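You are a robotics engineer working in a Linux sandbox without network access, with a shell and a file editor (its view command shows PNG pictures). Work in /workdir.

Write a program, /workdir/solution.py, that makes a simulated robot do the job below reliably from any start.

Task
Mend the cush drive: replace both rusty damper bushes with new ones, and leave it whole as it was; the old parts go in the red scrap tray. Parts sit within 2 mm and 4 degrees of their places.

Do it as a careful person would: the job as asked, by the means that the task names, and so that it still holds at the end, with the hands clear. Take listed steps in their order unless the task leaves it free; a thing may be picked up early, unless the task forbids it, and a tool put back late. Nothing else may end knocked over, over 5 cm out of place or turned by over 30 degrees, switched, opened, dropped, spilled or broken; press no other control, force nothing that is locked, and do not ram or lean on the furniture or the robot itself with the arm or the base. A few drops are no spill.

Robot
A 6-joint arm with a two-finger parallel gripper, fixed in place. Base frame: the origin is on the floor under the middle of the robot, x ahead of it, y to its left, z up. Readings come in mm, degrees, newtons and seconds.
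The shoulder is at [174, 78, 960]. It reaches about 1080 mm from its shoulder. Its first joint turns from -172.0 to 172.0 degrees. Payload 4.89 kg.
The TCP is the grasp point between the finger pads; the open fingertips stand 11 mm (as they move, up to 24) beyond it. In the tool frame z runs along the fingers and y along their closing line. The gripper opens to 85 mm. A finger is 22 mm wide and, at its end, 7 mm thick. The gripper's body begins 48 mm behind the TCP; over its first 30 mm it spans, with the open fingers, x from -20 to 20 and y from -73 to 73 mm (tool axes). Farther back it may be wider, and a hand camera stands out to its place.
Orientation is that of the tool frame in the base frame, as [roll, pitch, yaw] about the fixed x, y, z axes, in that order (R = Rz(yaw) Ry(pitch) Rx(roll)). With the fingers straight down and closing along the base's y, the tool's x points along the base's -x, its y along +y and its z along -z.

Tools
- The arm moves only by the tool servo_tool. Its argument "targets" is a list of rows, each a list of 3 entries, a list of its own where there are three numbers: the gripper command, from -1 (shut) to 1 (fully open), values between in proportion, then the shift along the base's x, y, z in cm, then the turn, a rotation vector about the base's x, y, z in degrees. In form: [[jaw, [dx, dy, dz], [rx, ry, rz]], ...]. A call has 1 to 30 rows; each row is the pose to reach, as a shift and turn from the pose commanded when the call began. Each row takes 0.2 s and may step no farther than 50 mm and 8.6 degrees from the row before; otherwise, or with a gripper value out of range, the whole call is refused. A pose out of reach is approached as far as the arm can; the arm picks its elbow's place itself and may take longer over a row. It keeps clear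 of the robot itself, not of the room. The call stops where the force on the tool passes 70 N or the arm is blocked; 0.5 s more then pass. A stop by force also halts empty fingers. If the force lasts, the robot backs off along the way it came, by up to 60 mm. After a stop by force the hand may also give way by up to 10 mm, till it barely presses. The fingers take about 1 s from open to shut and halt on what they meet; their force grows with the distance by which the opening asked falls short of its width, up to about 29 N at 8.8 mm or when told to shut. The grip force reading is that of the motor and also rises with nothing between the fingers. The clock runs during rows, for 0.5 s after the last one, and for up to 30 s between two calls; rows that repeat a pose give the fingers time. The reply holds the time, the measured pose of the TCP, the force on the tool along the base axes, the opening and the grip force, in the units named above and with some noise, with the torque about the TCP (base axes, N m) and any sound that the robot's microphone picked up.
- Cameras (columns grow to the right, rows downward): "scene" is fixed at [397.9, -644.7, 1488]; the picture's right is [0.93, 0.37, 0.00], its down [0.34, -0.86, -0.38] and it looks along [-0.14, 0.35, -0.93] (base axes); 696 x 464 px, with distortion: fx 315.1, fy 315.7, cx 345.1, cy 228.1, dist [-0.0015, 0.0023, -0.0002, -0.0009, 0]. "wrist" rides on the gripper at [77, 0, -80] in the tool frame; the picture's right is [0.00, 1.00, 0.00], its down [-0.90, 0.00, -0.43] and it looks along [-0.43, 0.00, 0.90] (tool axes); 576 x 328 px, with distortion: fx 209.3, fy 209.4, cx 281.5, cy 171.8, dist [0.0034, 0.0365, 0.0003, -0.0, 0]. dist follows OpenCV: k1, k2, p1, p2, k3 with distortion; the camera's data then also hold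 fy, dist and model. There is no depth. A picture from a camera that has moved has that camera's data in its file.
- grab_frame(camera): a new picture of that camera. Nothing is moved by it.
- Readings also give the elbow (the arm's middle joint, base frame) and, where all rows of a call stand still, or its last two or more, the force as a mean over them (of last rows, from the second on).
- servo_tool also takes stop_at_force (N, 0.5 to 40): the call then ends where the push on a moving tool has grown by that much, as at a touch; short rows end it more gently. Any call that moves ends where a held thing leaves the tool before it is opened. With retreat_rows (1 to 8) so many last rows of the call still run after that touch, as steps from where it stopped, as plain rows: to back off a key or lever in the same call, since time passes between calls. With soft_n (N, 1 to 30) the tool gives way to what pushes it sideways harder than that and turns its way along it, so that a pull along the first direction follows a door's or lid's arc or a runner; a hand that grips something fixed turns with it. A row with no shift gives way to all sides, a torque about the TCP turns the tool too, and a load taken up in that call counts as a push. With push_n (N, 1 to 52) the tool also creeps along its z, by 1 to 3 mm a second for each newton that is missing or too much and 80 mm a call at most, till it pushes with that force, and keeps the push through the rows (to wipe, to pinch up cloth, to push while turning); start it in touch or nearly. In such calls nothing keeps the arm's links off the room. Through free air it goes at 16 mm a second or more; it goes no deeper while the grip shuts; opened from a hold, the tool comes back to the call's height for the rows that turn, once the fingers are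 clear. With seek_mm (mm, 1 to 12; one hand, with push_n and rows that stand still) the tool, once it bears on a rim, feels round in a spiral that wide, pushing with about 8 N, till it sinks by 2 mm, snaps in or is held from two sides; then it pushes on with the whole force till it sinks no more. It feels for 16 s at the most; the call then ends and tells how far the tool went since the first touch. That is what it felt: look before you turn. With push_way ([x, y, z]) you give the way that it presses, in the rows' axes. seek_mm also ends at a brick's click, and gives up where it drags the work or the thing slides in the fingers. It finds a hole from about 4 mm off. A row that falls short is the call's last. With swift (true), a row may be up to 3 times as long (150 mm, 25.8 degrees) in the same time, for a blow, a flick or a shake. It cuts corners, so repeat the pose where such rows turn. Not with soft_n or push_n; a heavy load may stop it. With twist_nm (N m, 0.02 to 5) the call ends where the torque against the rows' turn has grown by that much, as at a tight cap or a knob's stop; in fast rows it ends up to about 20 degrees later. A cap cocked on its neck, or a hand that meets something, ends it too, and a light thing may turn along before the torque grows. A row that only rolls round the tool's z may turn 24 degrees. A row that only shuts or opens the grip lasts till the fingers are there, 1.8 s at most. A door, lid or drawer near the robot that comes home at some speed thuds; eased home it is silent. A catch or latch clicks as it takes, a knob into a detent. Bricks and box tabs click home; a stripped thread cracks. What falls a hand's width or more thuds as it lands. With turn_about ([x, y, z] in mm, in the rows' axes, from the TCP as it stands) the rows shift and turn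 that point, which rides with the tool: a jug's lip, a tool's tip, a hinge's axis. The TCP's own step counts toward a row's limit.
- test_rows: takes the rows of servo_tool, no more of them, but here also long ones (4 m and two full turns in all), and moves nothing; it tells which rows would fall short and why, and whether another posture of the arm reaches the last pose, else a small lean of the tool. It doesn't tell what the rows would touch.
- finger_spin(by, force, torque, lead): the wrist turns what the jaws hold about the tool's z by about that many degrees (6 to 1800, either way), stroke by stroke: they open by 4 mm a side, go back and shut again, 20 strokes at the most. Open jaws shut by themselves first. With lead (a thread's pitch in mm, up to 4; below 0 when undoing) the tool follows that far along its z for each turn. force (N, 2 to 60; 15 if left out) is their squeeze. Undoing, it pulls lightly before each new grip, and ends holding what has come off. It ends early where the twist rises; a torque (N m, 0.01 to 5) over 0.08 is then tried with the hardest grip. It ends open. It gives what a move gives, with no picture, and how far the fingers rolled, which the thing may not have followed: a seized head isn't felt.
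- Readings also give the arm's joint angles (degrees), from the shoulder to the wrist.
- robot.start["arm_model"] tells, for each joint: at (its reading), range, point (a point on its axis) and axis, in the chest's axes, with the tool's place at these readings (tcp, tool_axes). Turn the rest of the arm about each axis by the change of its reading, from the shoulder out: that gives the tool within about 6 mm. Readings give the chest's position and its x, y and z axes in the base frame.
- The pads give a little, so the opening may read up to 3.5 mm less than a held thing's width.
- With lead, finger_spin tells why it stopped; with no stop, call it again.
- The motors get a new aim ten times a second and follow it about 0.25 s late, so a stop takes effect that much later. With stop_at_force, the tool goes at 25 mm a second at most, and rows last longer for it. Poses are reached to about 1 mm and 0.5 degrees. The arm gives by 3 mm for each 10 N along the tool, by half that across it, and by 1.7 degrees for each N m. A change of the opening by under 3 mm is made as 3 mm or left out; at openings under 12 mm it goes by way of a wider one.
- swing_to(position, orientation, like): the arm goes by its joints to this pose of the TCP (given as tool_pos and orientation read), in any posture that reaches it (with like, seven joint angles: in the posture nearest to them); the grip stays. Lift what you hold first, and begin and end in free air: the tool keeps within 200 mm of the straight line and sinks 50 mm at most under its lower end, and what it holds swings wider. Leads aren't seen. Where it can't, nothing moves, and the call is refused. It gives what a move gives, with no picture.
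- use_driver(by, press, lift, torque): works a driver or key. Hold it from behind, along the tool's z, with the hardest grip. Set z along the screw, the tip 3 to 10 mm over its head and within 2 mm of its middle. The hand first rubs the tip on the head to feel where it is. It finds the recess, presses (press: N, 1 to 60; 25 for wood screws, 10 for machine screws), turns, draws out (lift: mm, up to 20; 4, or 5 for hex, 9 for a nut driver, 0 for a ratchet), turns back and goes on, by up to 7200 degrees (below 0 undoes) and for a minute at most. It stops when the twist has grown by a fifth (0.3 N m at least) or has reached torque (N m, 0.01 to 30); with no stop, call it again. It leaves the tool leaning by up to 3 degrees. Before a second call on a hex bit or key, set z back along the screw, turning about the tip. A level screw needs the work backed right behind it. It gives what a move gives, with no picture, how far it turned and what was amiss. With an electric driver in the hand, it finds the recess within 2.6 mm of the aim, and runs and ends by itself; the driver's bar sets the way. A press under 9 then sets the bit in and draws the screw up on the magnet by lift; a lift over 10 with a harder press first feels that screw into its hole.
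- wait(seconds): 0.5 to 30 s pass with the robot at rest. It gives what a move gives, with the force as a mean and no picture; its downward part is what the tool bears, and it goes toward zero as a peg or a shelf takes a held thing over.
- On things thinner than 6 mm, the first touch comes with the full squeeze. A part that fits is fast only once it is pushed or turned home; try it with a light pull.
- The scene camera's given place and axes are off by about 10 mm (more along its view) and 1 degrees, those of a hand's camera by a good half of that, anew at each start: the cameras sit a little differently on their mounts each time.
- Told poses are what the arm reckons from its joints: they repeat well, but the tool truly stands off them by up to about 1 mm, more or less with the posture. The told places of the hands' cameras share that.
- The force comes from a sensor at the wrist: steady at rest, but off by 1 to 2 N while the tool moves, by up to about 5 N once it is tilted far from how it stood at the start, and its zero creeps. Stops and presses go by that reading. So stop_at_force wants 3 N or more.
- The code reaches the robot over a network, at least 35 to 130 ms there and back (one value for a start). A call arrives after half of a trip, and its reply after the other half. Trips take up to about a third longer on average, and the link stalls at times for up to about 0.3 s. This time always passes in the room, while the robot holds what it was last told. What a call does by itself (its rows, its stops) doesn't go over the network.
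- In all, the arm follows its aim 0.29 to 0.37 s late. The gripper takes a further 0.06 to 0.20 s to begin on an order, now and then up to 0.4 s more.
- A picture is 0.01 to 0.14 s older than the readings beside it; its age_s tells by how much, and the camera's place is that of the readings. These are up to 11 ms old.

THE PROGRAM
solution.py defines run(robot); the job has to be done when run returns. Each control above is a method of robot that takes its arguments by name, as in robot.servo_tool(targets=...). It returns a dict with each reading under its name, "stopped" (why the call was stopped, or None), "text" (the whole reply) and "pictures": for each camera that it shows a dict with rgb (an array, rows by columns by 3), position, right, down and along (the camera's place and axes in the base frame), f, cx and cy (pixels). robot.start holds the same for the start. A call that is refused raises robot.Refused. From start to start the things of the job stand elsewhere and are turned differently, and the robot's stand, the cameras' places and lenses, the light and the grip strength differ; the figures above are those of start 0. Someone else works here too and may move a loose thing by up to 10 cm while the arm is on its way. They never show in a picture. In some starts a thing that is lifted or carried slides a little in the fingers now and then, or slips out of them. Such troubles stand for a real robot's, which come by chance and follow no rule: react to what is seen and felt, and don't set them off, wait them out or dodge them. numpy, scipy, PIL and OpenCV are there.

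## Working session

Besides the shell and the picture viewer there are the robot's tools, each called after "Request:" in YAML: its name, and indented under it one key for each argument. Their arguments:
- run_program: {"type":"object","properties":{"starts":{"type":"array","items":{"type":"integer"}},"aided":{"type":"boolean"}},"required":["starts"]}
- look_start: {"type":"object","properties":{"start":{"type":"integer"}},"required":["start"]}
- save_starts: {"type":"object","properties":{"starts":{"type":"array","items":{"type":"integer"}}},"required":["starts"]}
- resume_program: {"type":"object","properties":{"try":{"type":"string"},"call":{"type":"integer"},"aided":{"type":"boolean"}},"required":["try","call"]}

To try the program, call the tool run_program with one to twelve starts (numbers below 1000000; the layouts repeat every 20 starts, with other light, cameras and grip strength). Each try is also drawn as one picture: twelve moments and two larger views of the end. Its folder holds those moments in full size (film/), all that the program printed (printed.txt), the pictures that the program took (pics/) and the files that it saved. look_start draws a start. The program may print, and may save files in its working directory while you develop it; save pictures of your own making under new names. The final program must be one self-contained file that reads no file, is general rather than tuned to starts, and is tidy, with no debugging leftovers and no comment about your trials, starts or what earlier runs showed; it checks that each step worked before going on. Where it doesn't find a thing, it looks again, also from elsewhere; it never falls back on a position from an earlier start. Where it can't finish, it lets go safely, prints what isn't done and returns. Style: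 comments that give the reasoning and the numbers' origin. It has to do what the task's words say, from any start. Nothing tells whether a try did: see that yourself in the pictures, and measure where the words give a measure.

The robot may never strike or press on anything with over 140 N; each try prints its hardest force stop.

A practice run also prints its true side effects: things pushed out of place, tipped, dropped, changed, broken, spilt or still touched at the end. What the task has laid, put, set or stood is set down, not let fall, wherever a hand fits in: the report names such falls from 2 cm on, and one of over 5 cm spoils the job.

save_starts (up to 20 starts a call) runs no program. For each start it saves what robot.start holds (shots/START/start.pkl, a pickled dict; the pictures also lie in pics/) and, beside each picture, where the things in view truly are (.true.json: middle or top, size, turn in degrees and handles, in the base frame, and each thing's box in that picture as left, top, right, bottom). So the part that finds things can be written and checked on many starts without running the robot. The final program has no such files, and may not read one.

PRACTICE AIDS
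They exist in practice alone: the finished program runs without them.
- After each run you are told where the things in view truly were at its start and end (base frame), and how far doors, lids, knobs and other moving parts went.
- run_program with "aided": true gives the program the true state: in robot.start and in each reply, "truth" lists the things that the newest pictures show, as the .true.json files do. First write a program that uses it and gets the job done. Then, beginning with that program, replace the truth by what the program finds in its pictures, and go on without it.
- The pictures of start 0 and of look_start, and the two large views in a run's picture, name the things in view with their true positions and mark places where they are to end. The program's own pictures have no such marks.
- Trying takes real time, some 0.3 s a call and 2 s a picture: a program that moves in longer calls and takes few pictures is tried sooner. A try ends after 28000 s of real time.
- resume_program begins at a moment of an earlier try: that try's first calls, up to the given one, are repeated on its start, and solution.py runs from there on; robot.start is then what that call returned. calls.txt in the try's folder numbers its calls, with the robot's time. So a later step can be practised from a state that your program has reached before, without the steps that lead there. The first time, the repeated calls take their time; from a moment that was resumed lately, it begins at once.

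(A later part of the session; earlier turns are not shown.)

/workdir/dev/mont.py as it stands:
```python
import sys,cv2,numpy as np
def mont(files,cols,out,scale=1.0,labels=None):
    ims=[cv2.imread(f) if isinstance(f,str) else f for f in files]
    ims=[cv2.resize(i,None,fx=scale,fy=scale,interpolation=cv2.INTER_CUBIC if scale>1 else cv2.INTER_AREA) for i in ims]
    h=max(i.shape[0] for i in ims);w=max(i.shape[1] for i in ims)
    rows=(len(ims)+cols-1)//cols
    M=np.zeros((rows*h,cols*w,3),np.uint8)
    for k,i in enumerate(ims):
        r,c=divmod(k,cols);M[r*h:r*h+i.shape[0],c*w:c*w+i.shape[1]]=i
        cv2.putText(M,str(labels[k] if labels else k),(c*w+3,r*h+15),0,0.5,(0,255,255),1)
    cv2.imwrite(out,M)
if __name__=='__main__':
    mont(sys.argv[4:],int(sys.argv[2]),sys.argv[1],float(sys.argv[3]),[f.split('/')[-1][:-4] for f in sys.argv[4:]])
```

Request:
run_program:
  starts: [0,2,3,5,6,8,10,11,13,15,16,17]
  aided: true

```text
start 0: the program ran to its end; ended at 28 s after 23 calls; force stops 0; side effects: none; picture: runs/007_start0/film.png
truly, at the start (base frame, mm): damper bush middle [167.0, -772.0, 755.0], turned 7.0 degrees; damper bush middle [90.0, -671.0, 755.0], turned -130.0 degrees; sprocket carrier middle [310.0, -685.0, 829.0], turned -180.0 degrees; cush scrap top [-20.0, -795.0, 744.0], turned -19.0 degrees
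truly, at the end (base frame, mm): damper bush middle [167.0, -772.0, 755.0], turned 7.0 degrees; damper bush middle [90.0, -671.0, 755.0], turned -130.0 degrees; damper bush middle [281.0, -655.0, 807.0], turned -180.0 degrees; sprocket carrier middle [310.0, -685.0, 829.0], turned -180.0 degrees; cush scrap top [-20.0, -795.0, 744.0], turned -19.0 degrees; red scrap tray middle [-20.0, -795.0, 753.0], turned -19.0 degrees; steel plate middle [518.0, -618.0, 750.0], turned -159.0 degrees; cush drive leaflet middle [157.0, -1021.0, 873.0], turned 175.0 degrees; pressure plate middle [518.0, -762.0, 760.0], turned -170.0 degrees; plate rest middle [588.0, -690.0, 744.0], turned -180.0 degrees

start 2: the program ran to its end; ended at 27 s after 23 calls; force stops 0; side effects: none; picture: runs/007_start2/film.png
truly, at the start (base frame, mm): damper bush middle [664.0, 405.0, 755.0], turned 117.0 degrees; damper bush middle [425.0, 568.0, 755.0], turned 94.0 degrees; sprocket carrier middle [301.0, 527.0, 829.0], turned -45.0 degrees; cush scrap top [491.0, 354.0, 744.0], turned 168.0 degrees; steel plate middle [106.0, 626.0, 750.0], turned -24.0 degrees; pressure plate middle [208.0, 728.0, 760.0], turned -35.0 degrees; plate rest middle [107.0, 727.0, 744.0], turned -45.0 degrees; steel plate middle [7.0, 725.0, 750.0], turned -38.0 degrees
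truly, at the end (base frame, mm): damper bush middle [664.0, 405.0, 755.0], turned 117.0 degrees; damper bush middle [425.0, 568.0, 755.0], turned 94.0 degrees; sprocket carrier middle [301.0, 527.0, 829.0], turned -45.0 degrees; cush scrap top [491.0, 354.0, 744.0], turned 168.0 degrees; steel plate middle [106.0, 626.0, 750.0], turned -24.0 degrees; pressure plate middle [208.0, 728.0, 760.0], turned -35.0 degrees; red scrap tray middle [491.0, 354.0, 753.0], turned 168.0 degrees; plate rest middle [107.0, 727.0, 744.0], turned -45.0 degrees; cush drive leaflet middle [641.0, 671.0, 873.0], turned -49.0 degrees; steel plate middle [7.0, 725.0, 750.0], turned -38.0 degrees; steel plate middle [109.0, 827.0, 750.0], turned -10.0 degrees

start 3: the program ran to its end; ended at 25 s after 23 calls; force stops 0; side effects: none; picture: runs/007_start3/film.png
truly, at the start (base frame, mm): damper bush middle [705.0, 85.0, 755.0], turned -52.0 degrees; damper bush middle [545.0, 41.0, 755.0], turned 102.0 degrees; damper bush middle [555.0, 180.0, 807.0], turned -90.0 degrees; sprocket carrier middle [585.0, 210.0, 829.0], turned -90.0 degrees; cush scrap top [669.0, -156.0, 744.0], turned -112.0 degrees; red scrap tray middle [669.0, -156.0, 753.0], turned -112.0 degrees
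truly, at the end (base frame, mm): damper bush middle [705.0, 85.0, 755.0], turned -52.0 degrees; damper bush middle [545.0, 41.0, 755.0], turned 102.0 degrees; sprocket carrier middle [585.0, 210.0, 829.0], turned -90.0 degrees; cush scrap top [669.0, -156.0, 744.0], turned -112.0 degrees; steel plate middle [518.0, 418.0, 750.0], turned -69.0 degrees; pressure plate middle [662.0, 418.0, 760.0], turned -80.0 degrees; plate rest middle [590.0, 488.0, 744.0], turned -90.0 degrees; cush drive leaflet middle [898.0, 33.0, 873.0], turned -96.0 degrees; steel plate middle [518.0, 558.0, 750.0], turned -83.0 degrees; steel plate middle [662.0, 558.0, 750.0], turned -55.0 degrees; red scrap tray middle [669.0, -156.0, 753.0], turned -112.0 degrees

start 5: the program ran to its end; ended at 28 s after 23 calls; force stops 0; side effects: none; picture: runs/007_start5/film.png
truly, at the start (base frame, mm): damper bush middle [362.0, 664.0, 755.0], turned -18.0 degrees; damper bush middle [440.0, 559.0, 755.0], turned 132.0 degrees; sprocket carrier middle [230.0, 668.0, 829.0], turned -45.0 degrees; cush scrap top [288.0, 498.0, 744.0], turned -84.0 degrees
truly, at the end (base frame, mm): damper bush middle [362.0, 664.0, 755.0], turned -18.0 degrees; damper bush middle [440.0, 559.0, 755.0], turned 132.0 degrees; sprocket carrier middle [230.0, 668.0, 829.0], turned -45.0 degrees; cush scrap top [288.0, 498.0, 744.0], turned -84.0 degrees; red scrap tray middle [288.0, 498.0, 753.0], turned -84.0 degrees; steel plate middle [35.0, 768.0, 750.0], turned -24.0 degrees; pressure plate middle [137.0, 870.0, 760.0], turned -35.0 degrees; cush drive leaflet middle [542.0, 785.0, 873.0], turned -59.0 degrees; plate rest middle [37.0, 868.0, 744.0], turned -45.0 degrees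; steel plate middle [-64.0, 867.0, 750.0], turned -38.0 degrees; steel plate middle [38.0, 969.0, 750.0], turned -10.0 degrees

start 6: the program ran to its end; ended at 26 s after 23 calls; force stops 0; side effects: none; picture: runs/007_start6/film.png
truly, at the start (base frame, mm): damper bush middle [283.0, 500.0, 755.0], turned -175.0 degrees; damper bush middle [639.0, 526.0, 755.0], turned 54.0 degrees; damper bush middle [194.0, 591.0, 807.0], turned -45.0 degrees; sprocket carrier middle [195.0, 633.0, 829.0], turned -45.0 degrees; cush scrap top [471.0, 424.0, 744.0], turned -46.0 degrees; red scrap tray middle [471.0, 424.0, 753.0], turned -46.0 degrees
truly, at the end (base frame, mm): damper bush middle [283.0, 500.0, 755.0], turned -175.0 degrees; damper bush middle [639.0, 526.0, 755.0], turned 54.0 degrees; sprocket carrier middle [195.0, 633.0, 829.0], turned -45.0 degrees; cush scrap top [471.0, 424.0, 744.0], turned -46.0 degrees; steel plate middle [0.0, 733.0, 750.0], turned -24.0 degrees; pressure plate middle [102.0, 834.0, 760.0], turned -35.0 degrees; cush drive leaflet middle [465.0, 796.0, 873.0], turned -34.0 degrees; plate rest middle [1.0, 833.0, 744.0], turned -45.0 degrees; red scrap tray middle [471.0, 424.0, 753.0], turned -46.0 degrees; steel plate middle [-99.0, 832.0, 750.0], turned -38.0 degrees; steel plate middle [3.0, 933.0, 750.0], turned -10.0 degrees

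start 8: the program ran to its end; ended at 26 s after 23 calls; force stops 0; side effects: none; picture: runs/007_start8/film.png
truly, at the start (base frame, mm): damper bush middle [346.0, -611.0, 755.0], turned 117.0 degrees; damper bush middle [238.0, -565.0, 755.0], turned 154.0 degrees; sprocket carrier middle [510.0, -585.0, 829.0], turned -180.0 degrees; cush scrap top [130.0, -600.0, 744.0], turned -1.0 degrees; cush drive leaflet middle [385.0, -859.0, 873.0], turned -175.0 degrees
truly, at the end (base frame, mm): damper bush middle [346.0, -611.0, 755.0], turned 117.0 degrees; damper bush middle [238.0, -565.0, 755.0], turned 154.0 degrees; damper bush middle [481.0, -555.0, 807.0], turned -180.0 degrees; sprocket carrier middle [510.0, -585.0, 829.0], turned -180.0 degrees; cush scrap top [130.0, -600.0, 744.0], turned -1.0 degrees; cush drive leaflet middle [385.0, -859.0, 873.0], turned -175.0 degrees; red scrap tray middle [130.0, -600.0, 753.0], turned -1.0 degrees; steel plate middle [718.0, -518.0, 750.0], turned -159.0 degrees; pressure plate middle [718.0, -662.0, 760.0], turned -170.0 degrees; plate rest middle [788.0, -590.0, 744.0], turned -180.0 degrees

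start 10: the program ran to its end; ended at 25 s after 23 calls; force stops 0; side effects: none; picture: runs/007_start10/film.png
truly, at the start (base frame, mm): damper bush middle [633.0, 623.0, 755.0], turned 49.0 degrees; damper bush middle [337.0, 666.0, 755.0], turned 132.0 degrees; sprocket carrier middle [265.0, 774.0, 829.0], turned -45.0 degrees; cush scrap top [444.0, 576.0, 744.0], turned -126.0 degrees
truly, at the end (base frame, mm): damper bush middle [633.0, 623.0, 755.0], turned 49.0 degrees; damper bush middle [337.0, 666.0, 755.0], turned 132.0 degrees; damper bush middle [265.0, 732.0, 807.0], turned -45.0 degrees; sprocket carrier middle [265.0, 774.0, 829.0], turned -45.0 degrees; rusty damper bush middle [307.0, 774.0, 807.0], turned -45.0 degrees; cush scrap top [444.0, 576.0, 744.0], turned -126.0 degrees; red scrap tray middle [444.0, 576.0, 753.0], turned -126.0 degrees; cush drive leaflet middle [562.0, 924.0, 873.0], turned -36.0 degrees

start 11: the program ran to its end; ended at 28 s after 23 calls; force stops 0; side effects: none; picture: runs/007_start11/film.png
truly, at the start (base frame, mm): damper bush middle [561.0, -402.0, 755.0], turned 148.0 degrees; damper bush middle [379.0, -568.0, 755.0], turned -97.0 degrees; sprocket carrier middle [597.0, -230.0, 829.0], turned -135.0 degrees; cush scrap top [405.0, -347.0, 744.0], turned -53.0 degrees; red scrap tray middle [405.0, -347.0, 753.0], turned -53.0 degrees; cush drive leaflet middle [644.0, -571.0, 873.0], turned -131.0 degrees
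truly, at the end (base frame, mm): damper bush middle [561.0, -402.0, 755.0], turned 148.0 degrees; damper bush middle [379.0, -568.0, 755.0], turned -97.0 degrees; sprocket carrier middle [597.0, -230.0, 829.0], turned -135.0 degrees; cush scrap top [405.0, -347.0, 744.0], turned -53.0 degrees; steel plate middle [697.0, -35.0, 750.0], turned -114.0 degrees; pressure plate middle [799.0, -137.0, 760.0], turned -125.0 degrees; red scrap tray middle [405.0, -347.0, 753.0], turned -53.0 degrees; plate rest middle [798.0, -37.0, 744.0], turned -135.0 degrees; cush drive leaflet middle [644.0, -571.0, 873.0], turned -131.0 degrees; steel plate middle [796.0, 64.0, 750.0], turned -128.0 degrees; steel plate middle [898.0, -38.0, 750.0], turned -100.0 degrees

start 13: the program ran to its end; ended at 27 s after 23 calls; force stops 0; side effects: none; picture: runs/007_start13/film.png
truly, at the start (base frame, mm): damper bush middle [875.0, 37.0, 755.0], turned -146.0 degrees; damper bush middle [896.0, -166.0, 755.0], turned -34.0 degrees; damper bush middle [705.0, 180.0, 807.0], turned -90.0 degrees; sprocket carrier middle [735.0, 210.0, 829.0], turned -90.0 degrees; cush scrap top [742.0, -86.0, 744.0], turned -21.0 degrees
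truly, at the end (base frame, mm): damper bush middle [875.0, 37.0, 755.0], turned -146.0 degrees; damper bush middle [896.0, -166.0, 755.0], turned -34.0 degrees; sprocket carrier middle [735.0, 210.0, 829.0], turned -90.0 degrees; cush scrap top [742.0, -86.0, 744.0], turned -21.0 degrees; steel plate middle [668.0, 418.0, 750.0], turned -69.0 degrees; pressure plate middle [812.0, 418.0, 760.0], turned -80.0 degrees; plate rest middle [740.0, 488.0, 744.0], turned -90.0 degrees; red scrap tray middle [742.0, -86.0, 753.0], turned -21.0 degrees; steel plate middle [668.0, 558.0, 750.0], turned -83.0 degrees; steel plate middle [812.0, 558.0, 750.0], turned -55.0 degrees; cush drive leaflet middle [1070.0, 31.0, 873.0], turned -81.0 degrees

start 15: the program ran to its end; ended at 26 s after 23 calls; force stops 0; side effects: none; picture: runs/007_start15/film.png
truly, at the start (base frame, mm): damper bush middle [639.0, -77.0, 755.0], turned 114.0 degrees; damper bush middle [645.0, 47.0, 755.0], turned -138.0 degrees; damper bush middle [505.0, 180.0, 807.0], turned -90.0 degrees; sprocket carrier middle [535.0, 210.0, 829.0], turned -90.0 degrees; cush scrap top [498.0, -4.0, 744.0], turned 121.0 degrees; red scrap tray middle [498.0, -4.0, 753.0], turned 121.0 degrees; cush drive leaflet middle [878.0, 46.0, 873.0], turned -97.0 degrees
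truly, at the end (base frame, mm): damper bush middle [639.0, -77.0, 755.0], turned 114.0 degrees; damper bush middle [645.0, 47.0, 755.0], turned -138.0 degrees; sprocket carrier middle [535.0, 210.0, 829.0], turned -90.0 degrees; cush scrap top [498.0, -4.0, 744.0], turned 121.0 degrees; steel plate middle [468.0, 418.0, 750.0], turned -69.0 degrees; pressure plate middle [612.0, 418.0, 760.0], turned -80.0 degrees; red scrap tray middle [498.0, -4.0, 753.0], turned 121.0 degrees; plate rest middle [540.0, 488.0, 744.0], turned -90.0 degrees; cush drive leaflet middle [878.0, 46.0, 873.0], turned -97.0 degrees; steel plate middle [468.0, 558.0, 750.0], turned -83.0 degrees; steel plate middle [612.0, 558.0, 750.0], turned -55.0 degrees

start 16: the program ran to its end; ended at 26 s after 23 calls; force stops 0; side effects: none; picture: runs/007_start16/film.png
truly, at the start (base frame, mm): damper bush middle [236.0, -777.0, 755.0], turned -12.0 degrees; damper bush middle [242.0, -637.0, 755.0], turned 70.0 degrees; damper bush middle [381.0, -655.0, 807.0], turned -180.0 degrees; sprocket carrier middle [410.0, -685.0, 829.0], turned -180.0 degrees; rusty damper bush middle [381.0, -715.0, 807.0], turned -180.0 degrees; cush scrap top [55.0, -665.0, 744.0], turned -180.0 degrees; red scrap tray middle [55.0, -665.0, 753.0], turned -180.0 degrees; fuse holder middle [-467.0, -668.0, 747.0], turned -180.0 degrees
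truly, at the end (base frame, mm): damper bush middle [236.0, -777.0, 755.0], turned -12.0 degrees; damper bush middle [242.0, -637.0, 755.0], turned 70.0 degrees; damper bush middle [381.0, -655.0, 807.0], turned -180.0 degrees; sprocket carrier middle [410.0, -685.0, 829.0], turned -180.0 degrees; cush scrap top [55.0, -665.0, 744.0], turned -180.0 degrees; red scrap tray middle [55.0, -665.0, 753.0], turned -180.0 degrees; cush drive leaflet middle [314.0, -955.0, 873.0], turned -176.0 degrees

start 17: the program ran to its end; ended at 24 s after 23 calls; force stops 0; side effects: none; picture: runs/007_start17/film.png
truly, at the start (base frame, mm): damper bush middle [457.0, -322.0, 755.0], turned 63.0 degrees; damper bush middle [534.0, -330.0, 755.0], turned 129.0 degrees; sprocket carrier middle [668.0, -159.0, 829.0], turned -135.0 degrees; cush scrap top [430.0, -445.0, 744.0], turned 48.0 degrees; red scrap tray middle [430.0, -445.0, 753.0], turned 48.0 degrees
truly, at the end (base frame, mm): damper bush middle [457.0, -322.0, 755.0], turned 63.0 degrees; damper bush middle [534.0, -330.0, 755.0], turned 129.0 degrees; sprocket carrier middle [668.0, -159.0, 829.0], turned -135.0 degrees; cush scrap top [430.0, -445.0, 744.0], turned 48.0 degrees; steel plate middle [768.0, 35.0, 750.0], turned -114.0 degrees; pressure plate middle [870.0, -66.0, 760.0], turned -125.0 degrees; plate rest middle [868.0, 34.0, 744.0], turned -135.0 degrees; cush drive leaflet middle [796.0, -466.0, 873.0], turned -148.0 degrees; steel plate middle [867.0, 134.0, 750.0], turned -128.0 degrees; steel plate middle [969.0, 33.0, 750.0], turned -100.0 degrees; red scrap tray middle [430.0, -445.0, 753.0], turned 48.0 degrees
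```

```bash
cd /workdir
cd dev; python3 -c "
import pickle,glob,numpy as np,cv2
from mont import *
from scipy.spatial.transform import Rotation as Rot
ims=[];lab=[]
for s in [0,2,3,5,6,8,10,11,13,15,16,17]:
    L=pickle.load(open(f'../runs/007_start{s}/log.pkl','rb'))['log']
    ims.append(L[1]['pic']['rgb'][:,:,::-1].copy());lab.append(s)
    if s in (0,2):
      for e in L:
        w=e['pic'];R=e['R']
        M=R.T@np.column_stack([w['right'],w['down'],w['along']])
        print(e['tag'],(R.T@(w['position']-e['p'])).round(1),Rot.from_matrix(M).as_euler('zyx',degrees=True).round(2),(e['p']-e['cp']).round(1))
mont(ims,4,'a.png',0.85,lab)
ims=[]
for s in [0,2,3,5,6,8,10,11,13,15,16,17]:
    L=pickle.load(open(f'../runs/007_start{s}/log.pkl','rb'))['log']
    ims.append(L[4]['pic']['rgb'][130:250,222:352,::-1].copy())
mont(ims,6,'b.png',2.5,lab)
"
```

```text
survey0 [ 77.9  -0.  -80.3] [ 89.98 -25.46   0.11] [30.8 29.1  4.8]
survey1 [ 78.1   0.5 -80.4] [ 8.999e+01 -2.556e+01  5.000e-02] [31.7 29.5  4.8]
survey2 [ 77.8   0.2 -80.5] [ 8.995e+01 -2.551e+01  4.000e-02] [-119.2   30.3    4.3]
cal0 [ 78.4   0.6 -80.5] [ 89.97 -25.56   0.12] [-118.8   29.8    4.6]
cal1 [ 77.7   0.6 -80.5] [ 8.997e+01 -2.556e+01  2.000e-02] [-119.5   30.     4.6]
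cal2 [ 76.3   0.9 -80.8] [ 8.991e+01 -2.531e+01  6.000e-02] [-119.5   29.7    4.3]
cal3 [ 76.6   1.  -80.7] [ 89.93 -25.41   0.  ] [-119.1   30.     4.2]
cal4 [ 77.4   0.6 -80.6] [ 8.993e+01 -2.562e+01  7.000e-02] [-119.    30.4    4.7]
cal5 [ 77.6  -0.2 -80.7] [ 89.84 -25.59  -0.14] [-119.7   30.2    4.4]
cal6 [ 77.8  -0.6 -80.5] [ 89.86 -25.58  -0.11] [-119.4   30.     4.1]
cal7 [ 77.7   0.7 -80.4] [ 89.96 -25.48  -0.  ] [-119.5   29.7    4.1]
survey0 [ 76.3  -0.7 -81.1] [ 8.984e+01 -2.533e+01 -2.000e-02] [ 0.7 -0.8  0.2]
survey1 [ 77.4  -1.  -80.7] [ 89.79 -25.51  -0.1 ] [-0.4  0.2 -0. ]
survey2 [ 77.6  -1.1 -80.9] [ 89.84 -25.44  -0.14] [-0.7  0.1 -0.4]
cal0 [ 76.9  -1.1 -80.9] [ 89.86 -25.45  -0.1 ] [-0.3  0.1  0.2]
cal1 [ 77.1  -1.  -81.3] [ 89.87 -25.49  -0.1 ] [-0.6 -0.1 -0.3]
cal2 [ 78.   -0.  -81.1] [ 89.82 -25.51  -0.1 ] [-0.2  0.4  0. ]
cal3 [ 78.1  -0.1 -80.6] [ 89.8  -25.53  -0.23] [-0.2 -0.1  0.1]
cal4 [ 77.3  -0.8 -80.8] [ 89.87 -25.51  -0.09] [0.2 0.6 0.2]
cal5 [ 75.9  -0.3 -80.9] [ 8.985e+01 -2.545e+01 -2.000e-02] [-0.4 -0.1 -0.5]
cal6 [ 75.8  -0.4 -80.9] [ 89.8  -25.43  -0.16] [-0.3 -0.1 -0.3]
cal7 [ 77.   -1.1 -80.7] [ 89.91 -25.47  -0.11] [-0.3 -0.4 -0.2]
```

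View /workdir/dev/a.png

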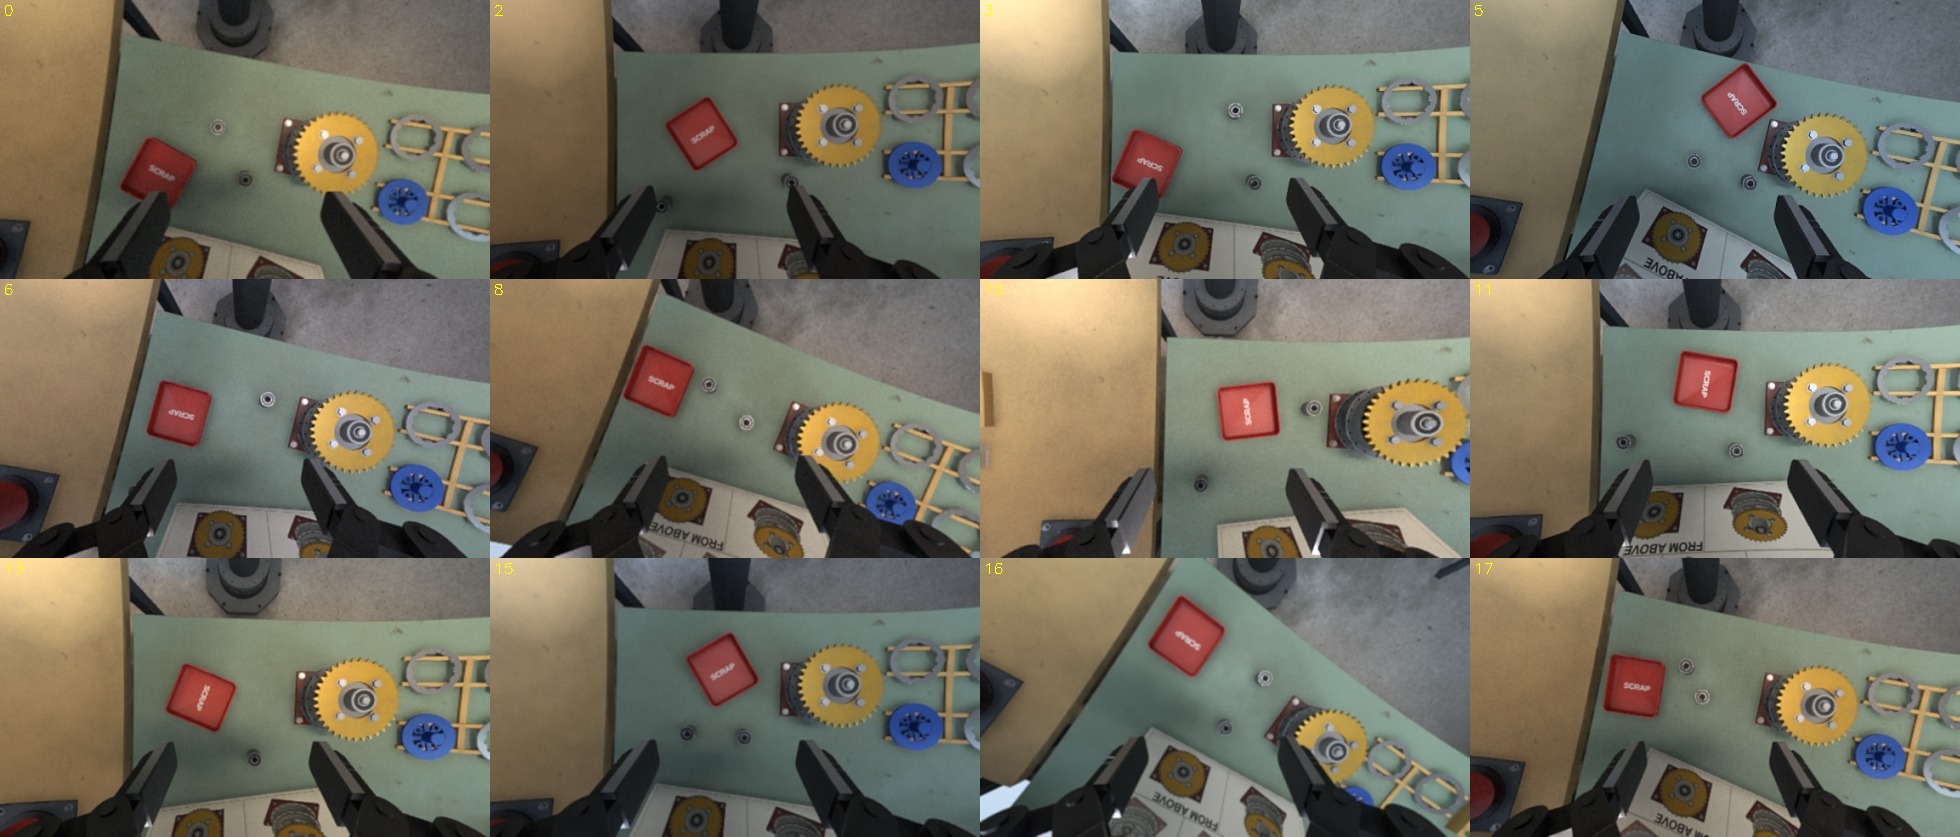

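View /workdir/dev/b.png

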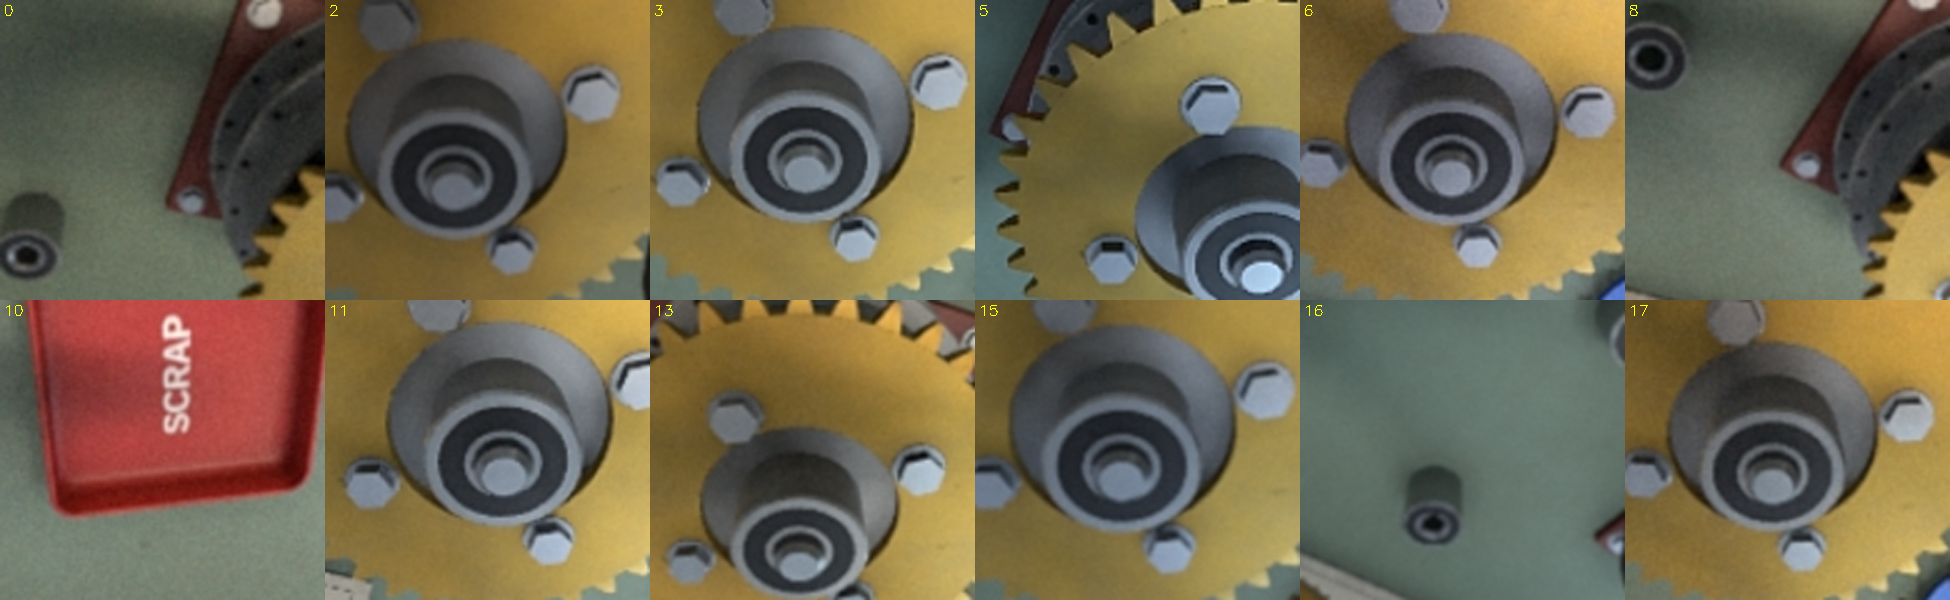

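```bash
cd /workdir; cat runs/007_start*/printed.txt | head; python3 -c "
import pickle,numpy as np
for s in [0,5,8,10,13,16]:
    D=pickle.load(open(f'runs/007_start{s}/log.pkl','rb'));L=D['log']
    print(s,D['start']['tool_pos'],[(e['cp'].round().tolist(),(e['p']-e['cp']).round().tolist(), round(np.hypot(e['p'][0]-60,e['p'][1]))) for e in L[:3]])
"; head -5 runs/007_start0/calls.txt
```

```text
0 [418.4, -288.3, 1150.4] [([-97.0, -757.0, 1055.0], [31.0, 29.0, 5.0], 739), ([112.0, -758.0, 1055.0], [32.0, 30.0, 5.0], 733), ([321.0, -756.0, 1055.0], [-119.0, 30.0, 4.0], 739)]
5 [-24.9, 504.2, 1119.3] [([566.0, 435.0, 1055.0], [0.0, -0.0, -0.0], 667), ([417.0, 583.0, 1055.0], [-1.0, 0.0, -0.0], 683), ([267.0, 728.0, 1055.0], [30.0, -31.0, -0.0], 736)]
8 [398.9, -497.5, 1094.0] [([113.0, -657.0, 1055.0], [-0.0, -0.0, -0.0], 660), ([322.0, -655.0, 1055.0], [-0.0, 0.0, 0.0], 705), ([529.0, -651.0, 1055.0], [-127.0, -1.0, -1.0], 736)]
10 [131.2, 470.3, 1093.5] [([599.0, 543.0, 1055.0], [-28.0, -5.0, 1.0], 741), ([451.0, 689.0, 1055.0], [77.0, -113.0, 1.0], 743), ([302.0, 834.0, 1055.0], [200.0, -234.0, -0.0], 745)]
13 [401.5, -299.3, 1107.4] [([806.0, -198.0, 1055.0], [-33.0, -8.0, 4.0], 742), ([808.0, 10.0, 1055.0], [-34.0, -7.0, 3.0], 714), ([806.0, 219.0, 1055.0], [-34.0, -9.0, 3.0], 743)]
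16 [-160.3, -759.0, 1058.2] [([8.0, -758.0, 1055.0], [-42.0, 1.0, 3.0], 763), ([217.0, -757.0, 1055.0], [-42.0, 2.0, 2.0], 764), ([424.0, -754.0, 1055.0], [-238.0, 0.0, 2.0], 765)]
1 1.6 s servo_tool
2 5.8 s servo_tool
3 5.8 s grab_frame
4 7.8 s servo_tool
5 7.8 s grab_frame
```

```bash
cd /workdir
cd dev; cat > v0.py <<'E'
import numpy as np, cv2, pickle
from scipy.spatial.transform import Rotation as Rot
from scipy.optimize import least_squares
from scipy import ndimage as ndi
class View:
    def __init__(s,pic,pos,axes):
        s.pic=pic; s.pos=pos; s.axes=axes; s.rgb=pic['rgb'].astype(np.float32); s.grey=s.rgb.mean(2)
    def project(s,P):
        q=(np.asarray(P,float)-s.pos)@s.axes
        x=q[...,0]/q[...,2]; y=q[...,1]/q[...,2]
        k1,k2,p1,p2,k3=s.pic['dist']; r2=x*x+y*y; g=1+r2*(k1+r2*(k2+r2*k3))
        return np.stack([s.pic['f']*(x*g+2*p1*x*y+p2*(r2+2*x*x))+s.pic['cx'], s.pic['fy']*(y*g+p1*(r2+2*y*y)+2*p2*x*y)+s.pic['cy']],-1)
    def sample(s,img,P):
        u=s.project(P)
        return ndi.map_coordinates(img,[u[...,1],u[...,0]],order=3,mode='nearest')
def ring(v,c,edges,search):
    n=int((search+max(r for r,_ in edges)+2)/0.5); a=np.arange(-n,n+1)*0.5
    X,Y=np.meshgrid(a,a); P=np.stack([X+c[0],Y+c[1],0*X+c[2]],-1)
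    I=np.log(ndi.gaussian_filter(v.sample(v.grey,P),1).clip(0)+8)
    gy,gx=np.gradient(I); m=np.hypot(gx,gy)+0.03
    k=int((max(r for r,_ in edges)+2)/0.5); X,Y=np.meshgrid(np.arange(-k,k+1)*.5,np.arange(-k,k+1)*.5); r=np.hypot(X,Y)+1e-6
    w=sum(sg*np.exp(-(r-e)**2/(2*.5**2)) for e,sg in edges); w/=abs(w).sum()
    S=cv2.matchTemplate((gx/m).astype('f4'),(w*X/r).astype('f4'),cv2.TM_CCORR)+cv2.matchTemplate((gy/m).astype('f4'),(w*Y/r).astype('f4'),cv2.TM_CCORR)
    j,i=np.unravel_index(S.argmax(),S.shape)
    c=np.array([c[0]+(i-(n-k))*.5,c[1]+(j-(n-k))*.5,c[2]])
    th=np.arange(48)*2*np.pi/48; d=np.stack([np.cos(th),np.sin(th),0*th],-1)
    rad=[]
    for it in range(2):
        rows=[];val=[]
        for k,(e,sg) in enumerate(edges):
            rr=e+np.arange(-2,2.01,0.1)
            I=v.sample(v.grey,c+d[:,None]*rr[None,:,None])
            g=sg*ndi.gaussian_filter1d(I,3,axis=1,order=1,mode='nearest')
            w=np.clip(g-0.6*g.max(1,keepdims=True),0,None)+1e-9
            re=(w*rr).sum(1)/w.sum(1)
            rows.append(np.column_stack([d[:,:2],np.tile(np.eye(len(edges))[k],(48,1))])); val.append(re)
        A=np.vstack(rows);b=np.concatenate(val);w=np.ones(len(b))
        for _ in range(6):
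            x=np.linalg.lstsq(A*w[:,None],b*w,rcond=None)[0]; res=A@x-b; w=1/np.sqrt(1+(res/0.2)**2)
        c=c+[x[0],x[1],0]
    return c,S.max(),x[2:],np.mean(abs(res)<0.4)
if __name__=='__main__':
  for s in [2,3,6,11,15,17,5,13]:
    D=pickle.load(open(f'../runs/007_start{s}/log.pkl','rb'));L=D['log'][3:]
    for mode in ('tool','cam'):
        t0=np.array([77,0,-80.]); M0=np.column_stack([[0,1,0],[-0.9028,0,-0.43],[-0.43,0,0.9028]]); M0=Rot.from_matrix(M0).as_matrix()
        poses=[]
        for e in L:
            if mode=='tool': poses.append((e['p'],e['R']))
            else:
                w=e['pic']; R=Rot.from_matrix(np.column_stack([w['right'],w['down'],w['along']])).as_matrix()@M0.T; poses.append((w['position']-R@t0,R))
        x=np.r_[0,0,0,0,0,0,D['c']]
        def views(x): 
            M=Rot.from_rotvec(x[3:6],degrees=True).as_matrix()@M0
            return [View(e['pic'],p+R@(t0+x[:3]),R@M) for e,(p,R) in zip(L,poses)]
        for it in range(2):
            V=views(x); found=[ring(v,x[6:],[(17.3,1)],14 if it==0 else 3) for v in V]
            obs=np.array([v.project(f[0]) for v,f in zip(V,found)])
            def res(x):
                M=Rot.from_rotvec(x[3:6],degrees=True).as_matrix()@M0
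                out=[]
                for v,(p,R) in zip(V,poses): v.pos=p+R@(t0+x[:3]); v.axes=R@M; out.append(v.project(x[6:]))
                return np.r_[(np.array(out)-obs).ravel()/0.2,x[:3]/5,x[3:6]/0.7,(x[8]-856)/0.1]
            r=least_squares(res,x); x=r.x
        print(s,mode,x[:6].round(2),(x[6:]-D['c']).round(2),'rms px',(np.std(r.fun[:16])*0.2).round(3),'R',np.round([f[2][0] for f in found],2),'q',np.round([min(f[1] for f in found),min(f[3] for f in found)],2))
E
python3 v0.py
```

```text
2 tool [ 1.62  5.57  1.97  0.14 -0.32  0.06] [-0.32 -0.18  0.  ] rms px 0.087 R [16.72 16.8  16.81 16.76 16.88 16.7  16.77 16.81] q [0.77 1.  ]
2 cam [ 1.81  5.47  3.    0.19 -0.34  0.09] [ 0.45 -0.82  0.  ] rms px 0.156 R [16.71 16.86 16.84 16.72 16.85 16.67 16.75 16.77] q [0.76 1.  ]
3 tool [-1.64 -1.93 -2.71 -0.08  0.29  0.21] [-0.04 -0.51 -0.  ] rms px 0.172 R [16.82 16.87 16.87 16.78 16.83 16.84 16.92 16.92] q [0.76 0.98]
3 cam [-1.11 -1.95 -1.89 -0.16  0.13  0.34] [ 0.82 -0.24 -0.  ] rms px 0.11 R [16.86 16.97 16.95 16.76 16.85 16.86 16.97 16.95] q [0.77 0.98]
6 tool [ 1.81  1.29 -5.1   0.08  0.01  0.36] [-0.77 -0.27 -0.  ] rms px 0.109 R [16.84 16.91 16.94 16.85 16.89 16.85 16.89 16.94] q [0.76 1.  ]
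6 cam [ 0.69  1.46 -4.53  0.13  0.44  0.34] [-1.54 -1.19 -0.  ] rms px 0.115 R [16.82 16.83 16.91 16.84 16.91 16.78 16.8  16.88] q [0.77 1.  ]
11 tool [-3.24 -5.9   3.48  0.06 -0.34  0.22] [0.66 0.82 0.  ] rms px 0.229 R [16.8  16.89 16.89 16.94 16.87 16.83 16.97 16.96] q [0.75 1.  ]
11 cam [-3.2  -6.12  4.18  0.03 -0.33  0.14] [1.37 1.47 0.  ] rms px 0.096 R [16.8  16.94 16.9  16.88 16.89 16.84 16.91 16.93] q [0.76 1.  ]
15 tool [-4.64  0.27  4.13 -0.22  0.45 -0.42] [0.16 0.36 0.  ] rms px 0.092 R [16.68 16.84 16.84 16.77 16.83 16.77 16.77 16.85] q [0.77 1.  ]
15 cam [-4.72  0.5   5.31 -0.16  0.45 -0.4 ] [-0.37  1.47  0.  ] rms px 0.269 R [16.63 16.81 16.87 16.79 16.83 16.75 16.76 16.81] q [0.77 1.  ]
17 tool [ 5.24 -0.76 -5.14 -0.46 -0.38 -0.56] [ 0.   -0.06 -0.  ] rms px 0.122 R [16.77 16.85 16.8  16.8  16.87 16.77 16.82 16.84] q [0.78 1.  ]
17 cam [ 5.32 -1.   -3.93 -0.57 -0.45 -0.46] [-0.54  0.59 -0.  ] rms px 0.156 R [16.71 16.83 16.74 16.8  16.81 16.79 16.79 16.81] q [0.76 1.  ]
5 tool [3.32 2.94 7.11 0.3  0.17 0.16] [-0.41  0.18  0.  ] rms px 0.106 R [16.88 16.91 16.87 16.89 16.87 16.84 16.89 16.89] q [0.72 0.94]
5 cam [3.78 2.79 7.81 0.19 0.11 0.35] [-0.66 -0.67  0.  ] rms px 0.15 R [16.91 16.97 16.95 16.91 16.92 16.89 16.91 16.95] q [0.73 0.92]
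13 tool [-0.76 -2.57  1.78 -0.2  -0.06  0.11] [-0.28  0.21  0.  ] rms px 0.133 R [16.79 16.82 16.87 16.8  16.87 16.83 16.84 16.82] q [0.77 1.  ]
13 cam [-0.83 -1.91  2.93 -0.03  0.   -0.03] [-1.34  1.02  0.  ] rms px 0.12 R [16.78 16.78 16.87 16.82 16.83 16.74 16.78 16.8 ] q [0.77 1.  ]
```

```bash
cd /workdir
cd dev; python3 -c "
import pickle,glob,numpy as np,cv2
from mont import *
ims=[];lab=[]
for s,k in [(0,1),(5,1),(10,1),(17,1)]:
    L=pickle.load(open(f'../runs/007_start{s}/log.pkl','rb'))['log']
    rgb=L[k]['pic']['rgb']; I=np.log(cv2.GaussianBlur(rgb.astype('f4'),(0,0),1.0)+6)
    a=I[...,0]-I[...,1]; b=I[...,1]-I[...,2]
    ims.append(rgb[:,:,::-1].copy())
    for f in (-a*2+0.5, b+0.4,(b*0.33-a*0.67)*3+0.4):
        ims.append(cv2.applyColorMap((np.clip(f,0,1)*255).astype('u1'),cv2.COLORMAP_TURBO))
mont(ims,4,'a.png',0.8)
import v0
for s in [0,2,3,5,6,8,10,11,13,15,16,17]:
    D=pickle.load(open(f'../runs/007_start{s}/log.pkl','rb'));e=D['log'][1];w=e['pic']
    v=v0.View(w,w['position'],np.column_stack([w['right'],w['down'],w['along']]))
    I=np.log(cv2.GaussianBlur(w['rgb'].astype('f4'),(0,0),1.0)+6); a=I[...,0]-I[...,1]; b=I[...,1]-I[...,2]
    c=D['c'];u=D['u'];vv=np.array([-u[1],u[0],0]); tr=[t['top'] for t in D['start']['truth'] if 'cush scrap' in t['name']][0]
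    pts=[c-[0,0,116]-u*100-vv*120,c-[0,0,116]-u*110-vv*400,c-[0,0,116]+u*130-vv*200,c-[0,0,25]-u*55,np.array(tr)+[30,30,0],c-[0,0,116]-vv*550,c-[0,0,116]-u*230-vv*100]
    print(s,[(round(float(v.sample(a,p[None])[0]),2),round(float(v.sample(b,p[None])[0]),2)) for p in pts])
"
```

```text
0 [(-0.04, 0.21), (-0.08, 0.16), (-0.12, 0.13), (0.26, 0.78), (0.96, 0.07), (0.22, 0.39), (0.08, 0.1)]
2 [(-0.07, 0.13), (-0.11, 0.12), (-0.08, 0.12), (0.24, 0.75), (0.72, 0.09), (0.19, 0.33), (0.03, 0.01)]
3 [(-0.13, 0.09), (-0.16, 0.08), (-0.14, 0.08), (0.19, 0.67), (0.76, 0.04), (0.14, 0.29), (-0.02, -0.0)]
5 [(0.6, -0.09), (-0.23, -0.01), (-0.22, -0.01), (0.1, 0.54), (0.67, -0.08), (0.06, 0.19), (-0.08, -0.08)]
6 [(-0.1, 0.04), (-0.13, 0.04), (-0.12, 0.05), (0.22, 0.62), (0.78, -0.02), (0.16, 0.25), (0.02, -0.03)]
8 [(-0.06, 0.16), (-0.1, 0.13), (-0.09, 0.11), (0.26, 0.79), (0.99, 0.12), (0.2, 0.31), (0.05, 0.04)]
10 [(-0.05, 0.15), (-0.09, 0.14), (-0.07, 0.12), (0.23, 0.73), (0.66, 0.1), (0.19, 0.32), (0.06, 0.06)]
11 [(-0.11, 0.11), (-0.16, 0.08), (-0.13, 0.08), (0.2, 0.66), (0.8, 0.05), (0.14, 0.29), (0.0, 0.0)]
13 [(-0.04, 0.21), (-0.1, 0.15), (-0.09, 0.15), (0.26, 0.8), (0.84, 0.16), (0.2, 0.35), (0.07, 0.1)]
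15 [(-0.14, 0.08), (-0.17, 0.06), (-0.15, 0.05), (0.18, 0.68), (0.66, 0.02), (0.14, 0.26), (-0.03, -0.04)]
16 [(-0.14, 0.09), (-0.16, 0.09), (-0.14, 0.07), (0.17, 0.69), (0.77, 0.05), (0.12, 0.28), (-0.01, -0.0)]
17 [(-0.06, 0.17), (-0.12, 0.13), (-0.11, 0.13), (0.25, 0.8), (0.99, 0.11), (0.2, 0.32), (0.05, 0.04)]
```

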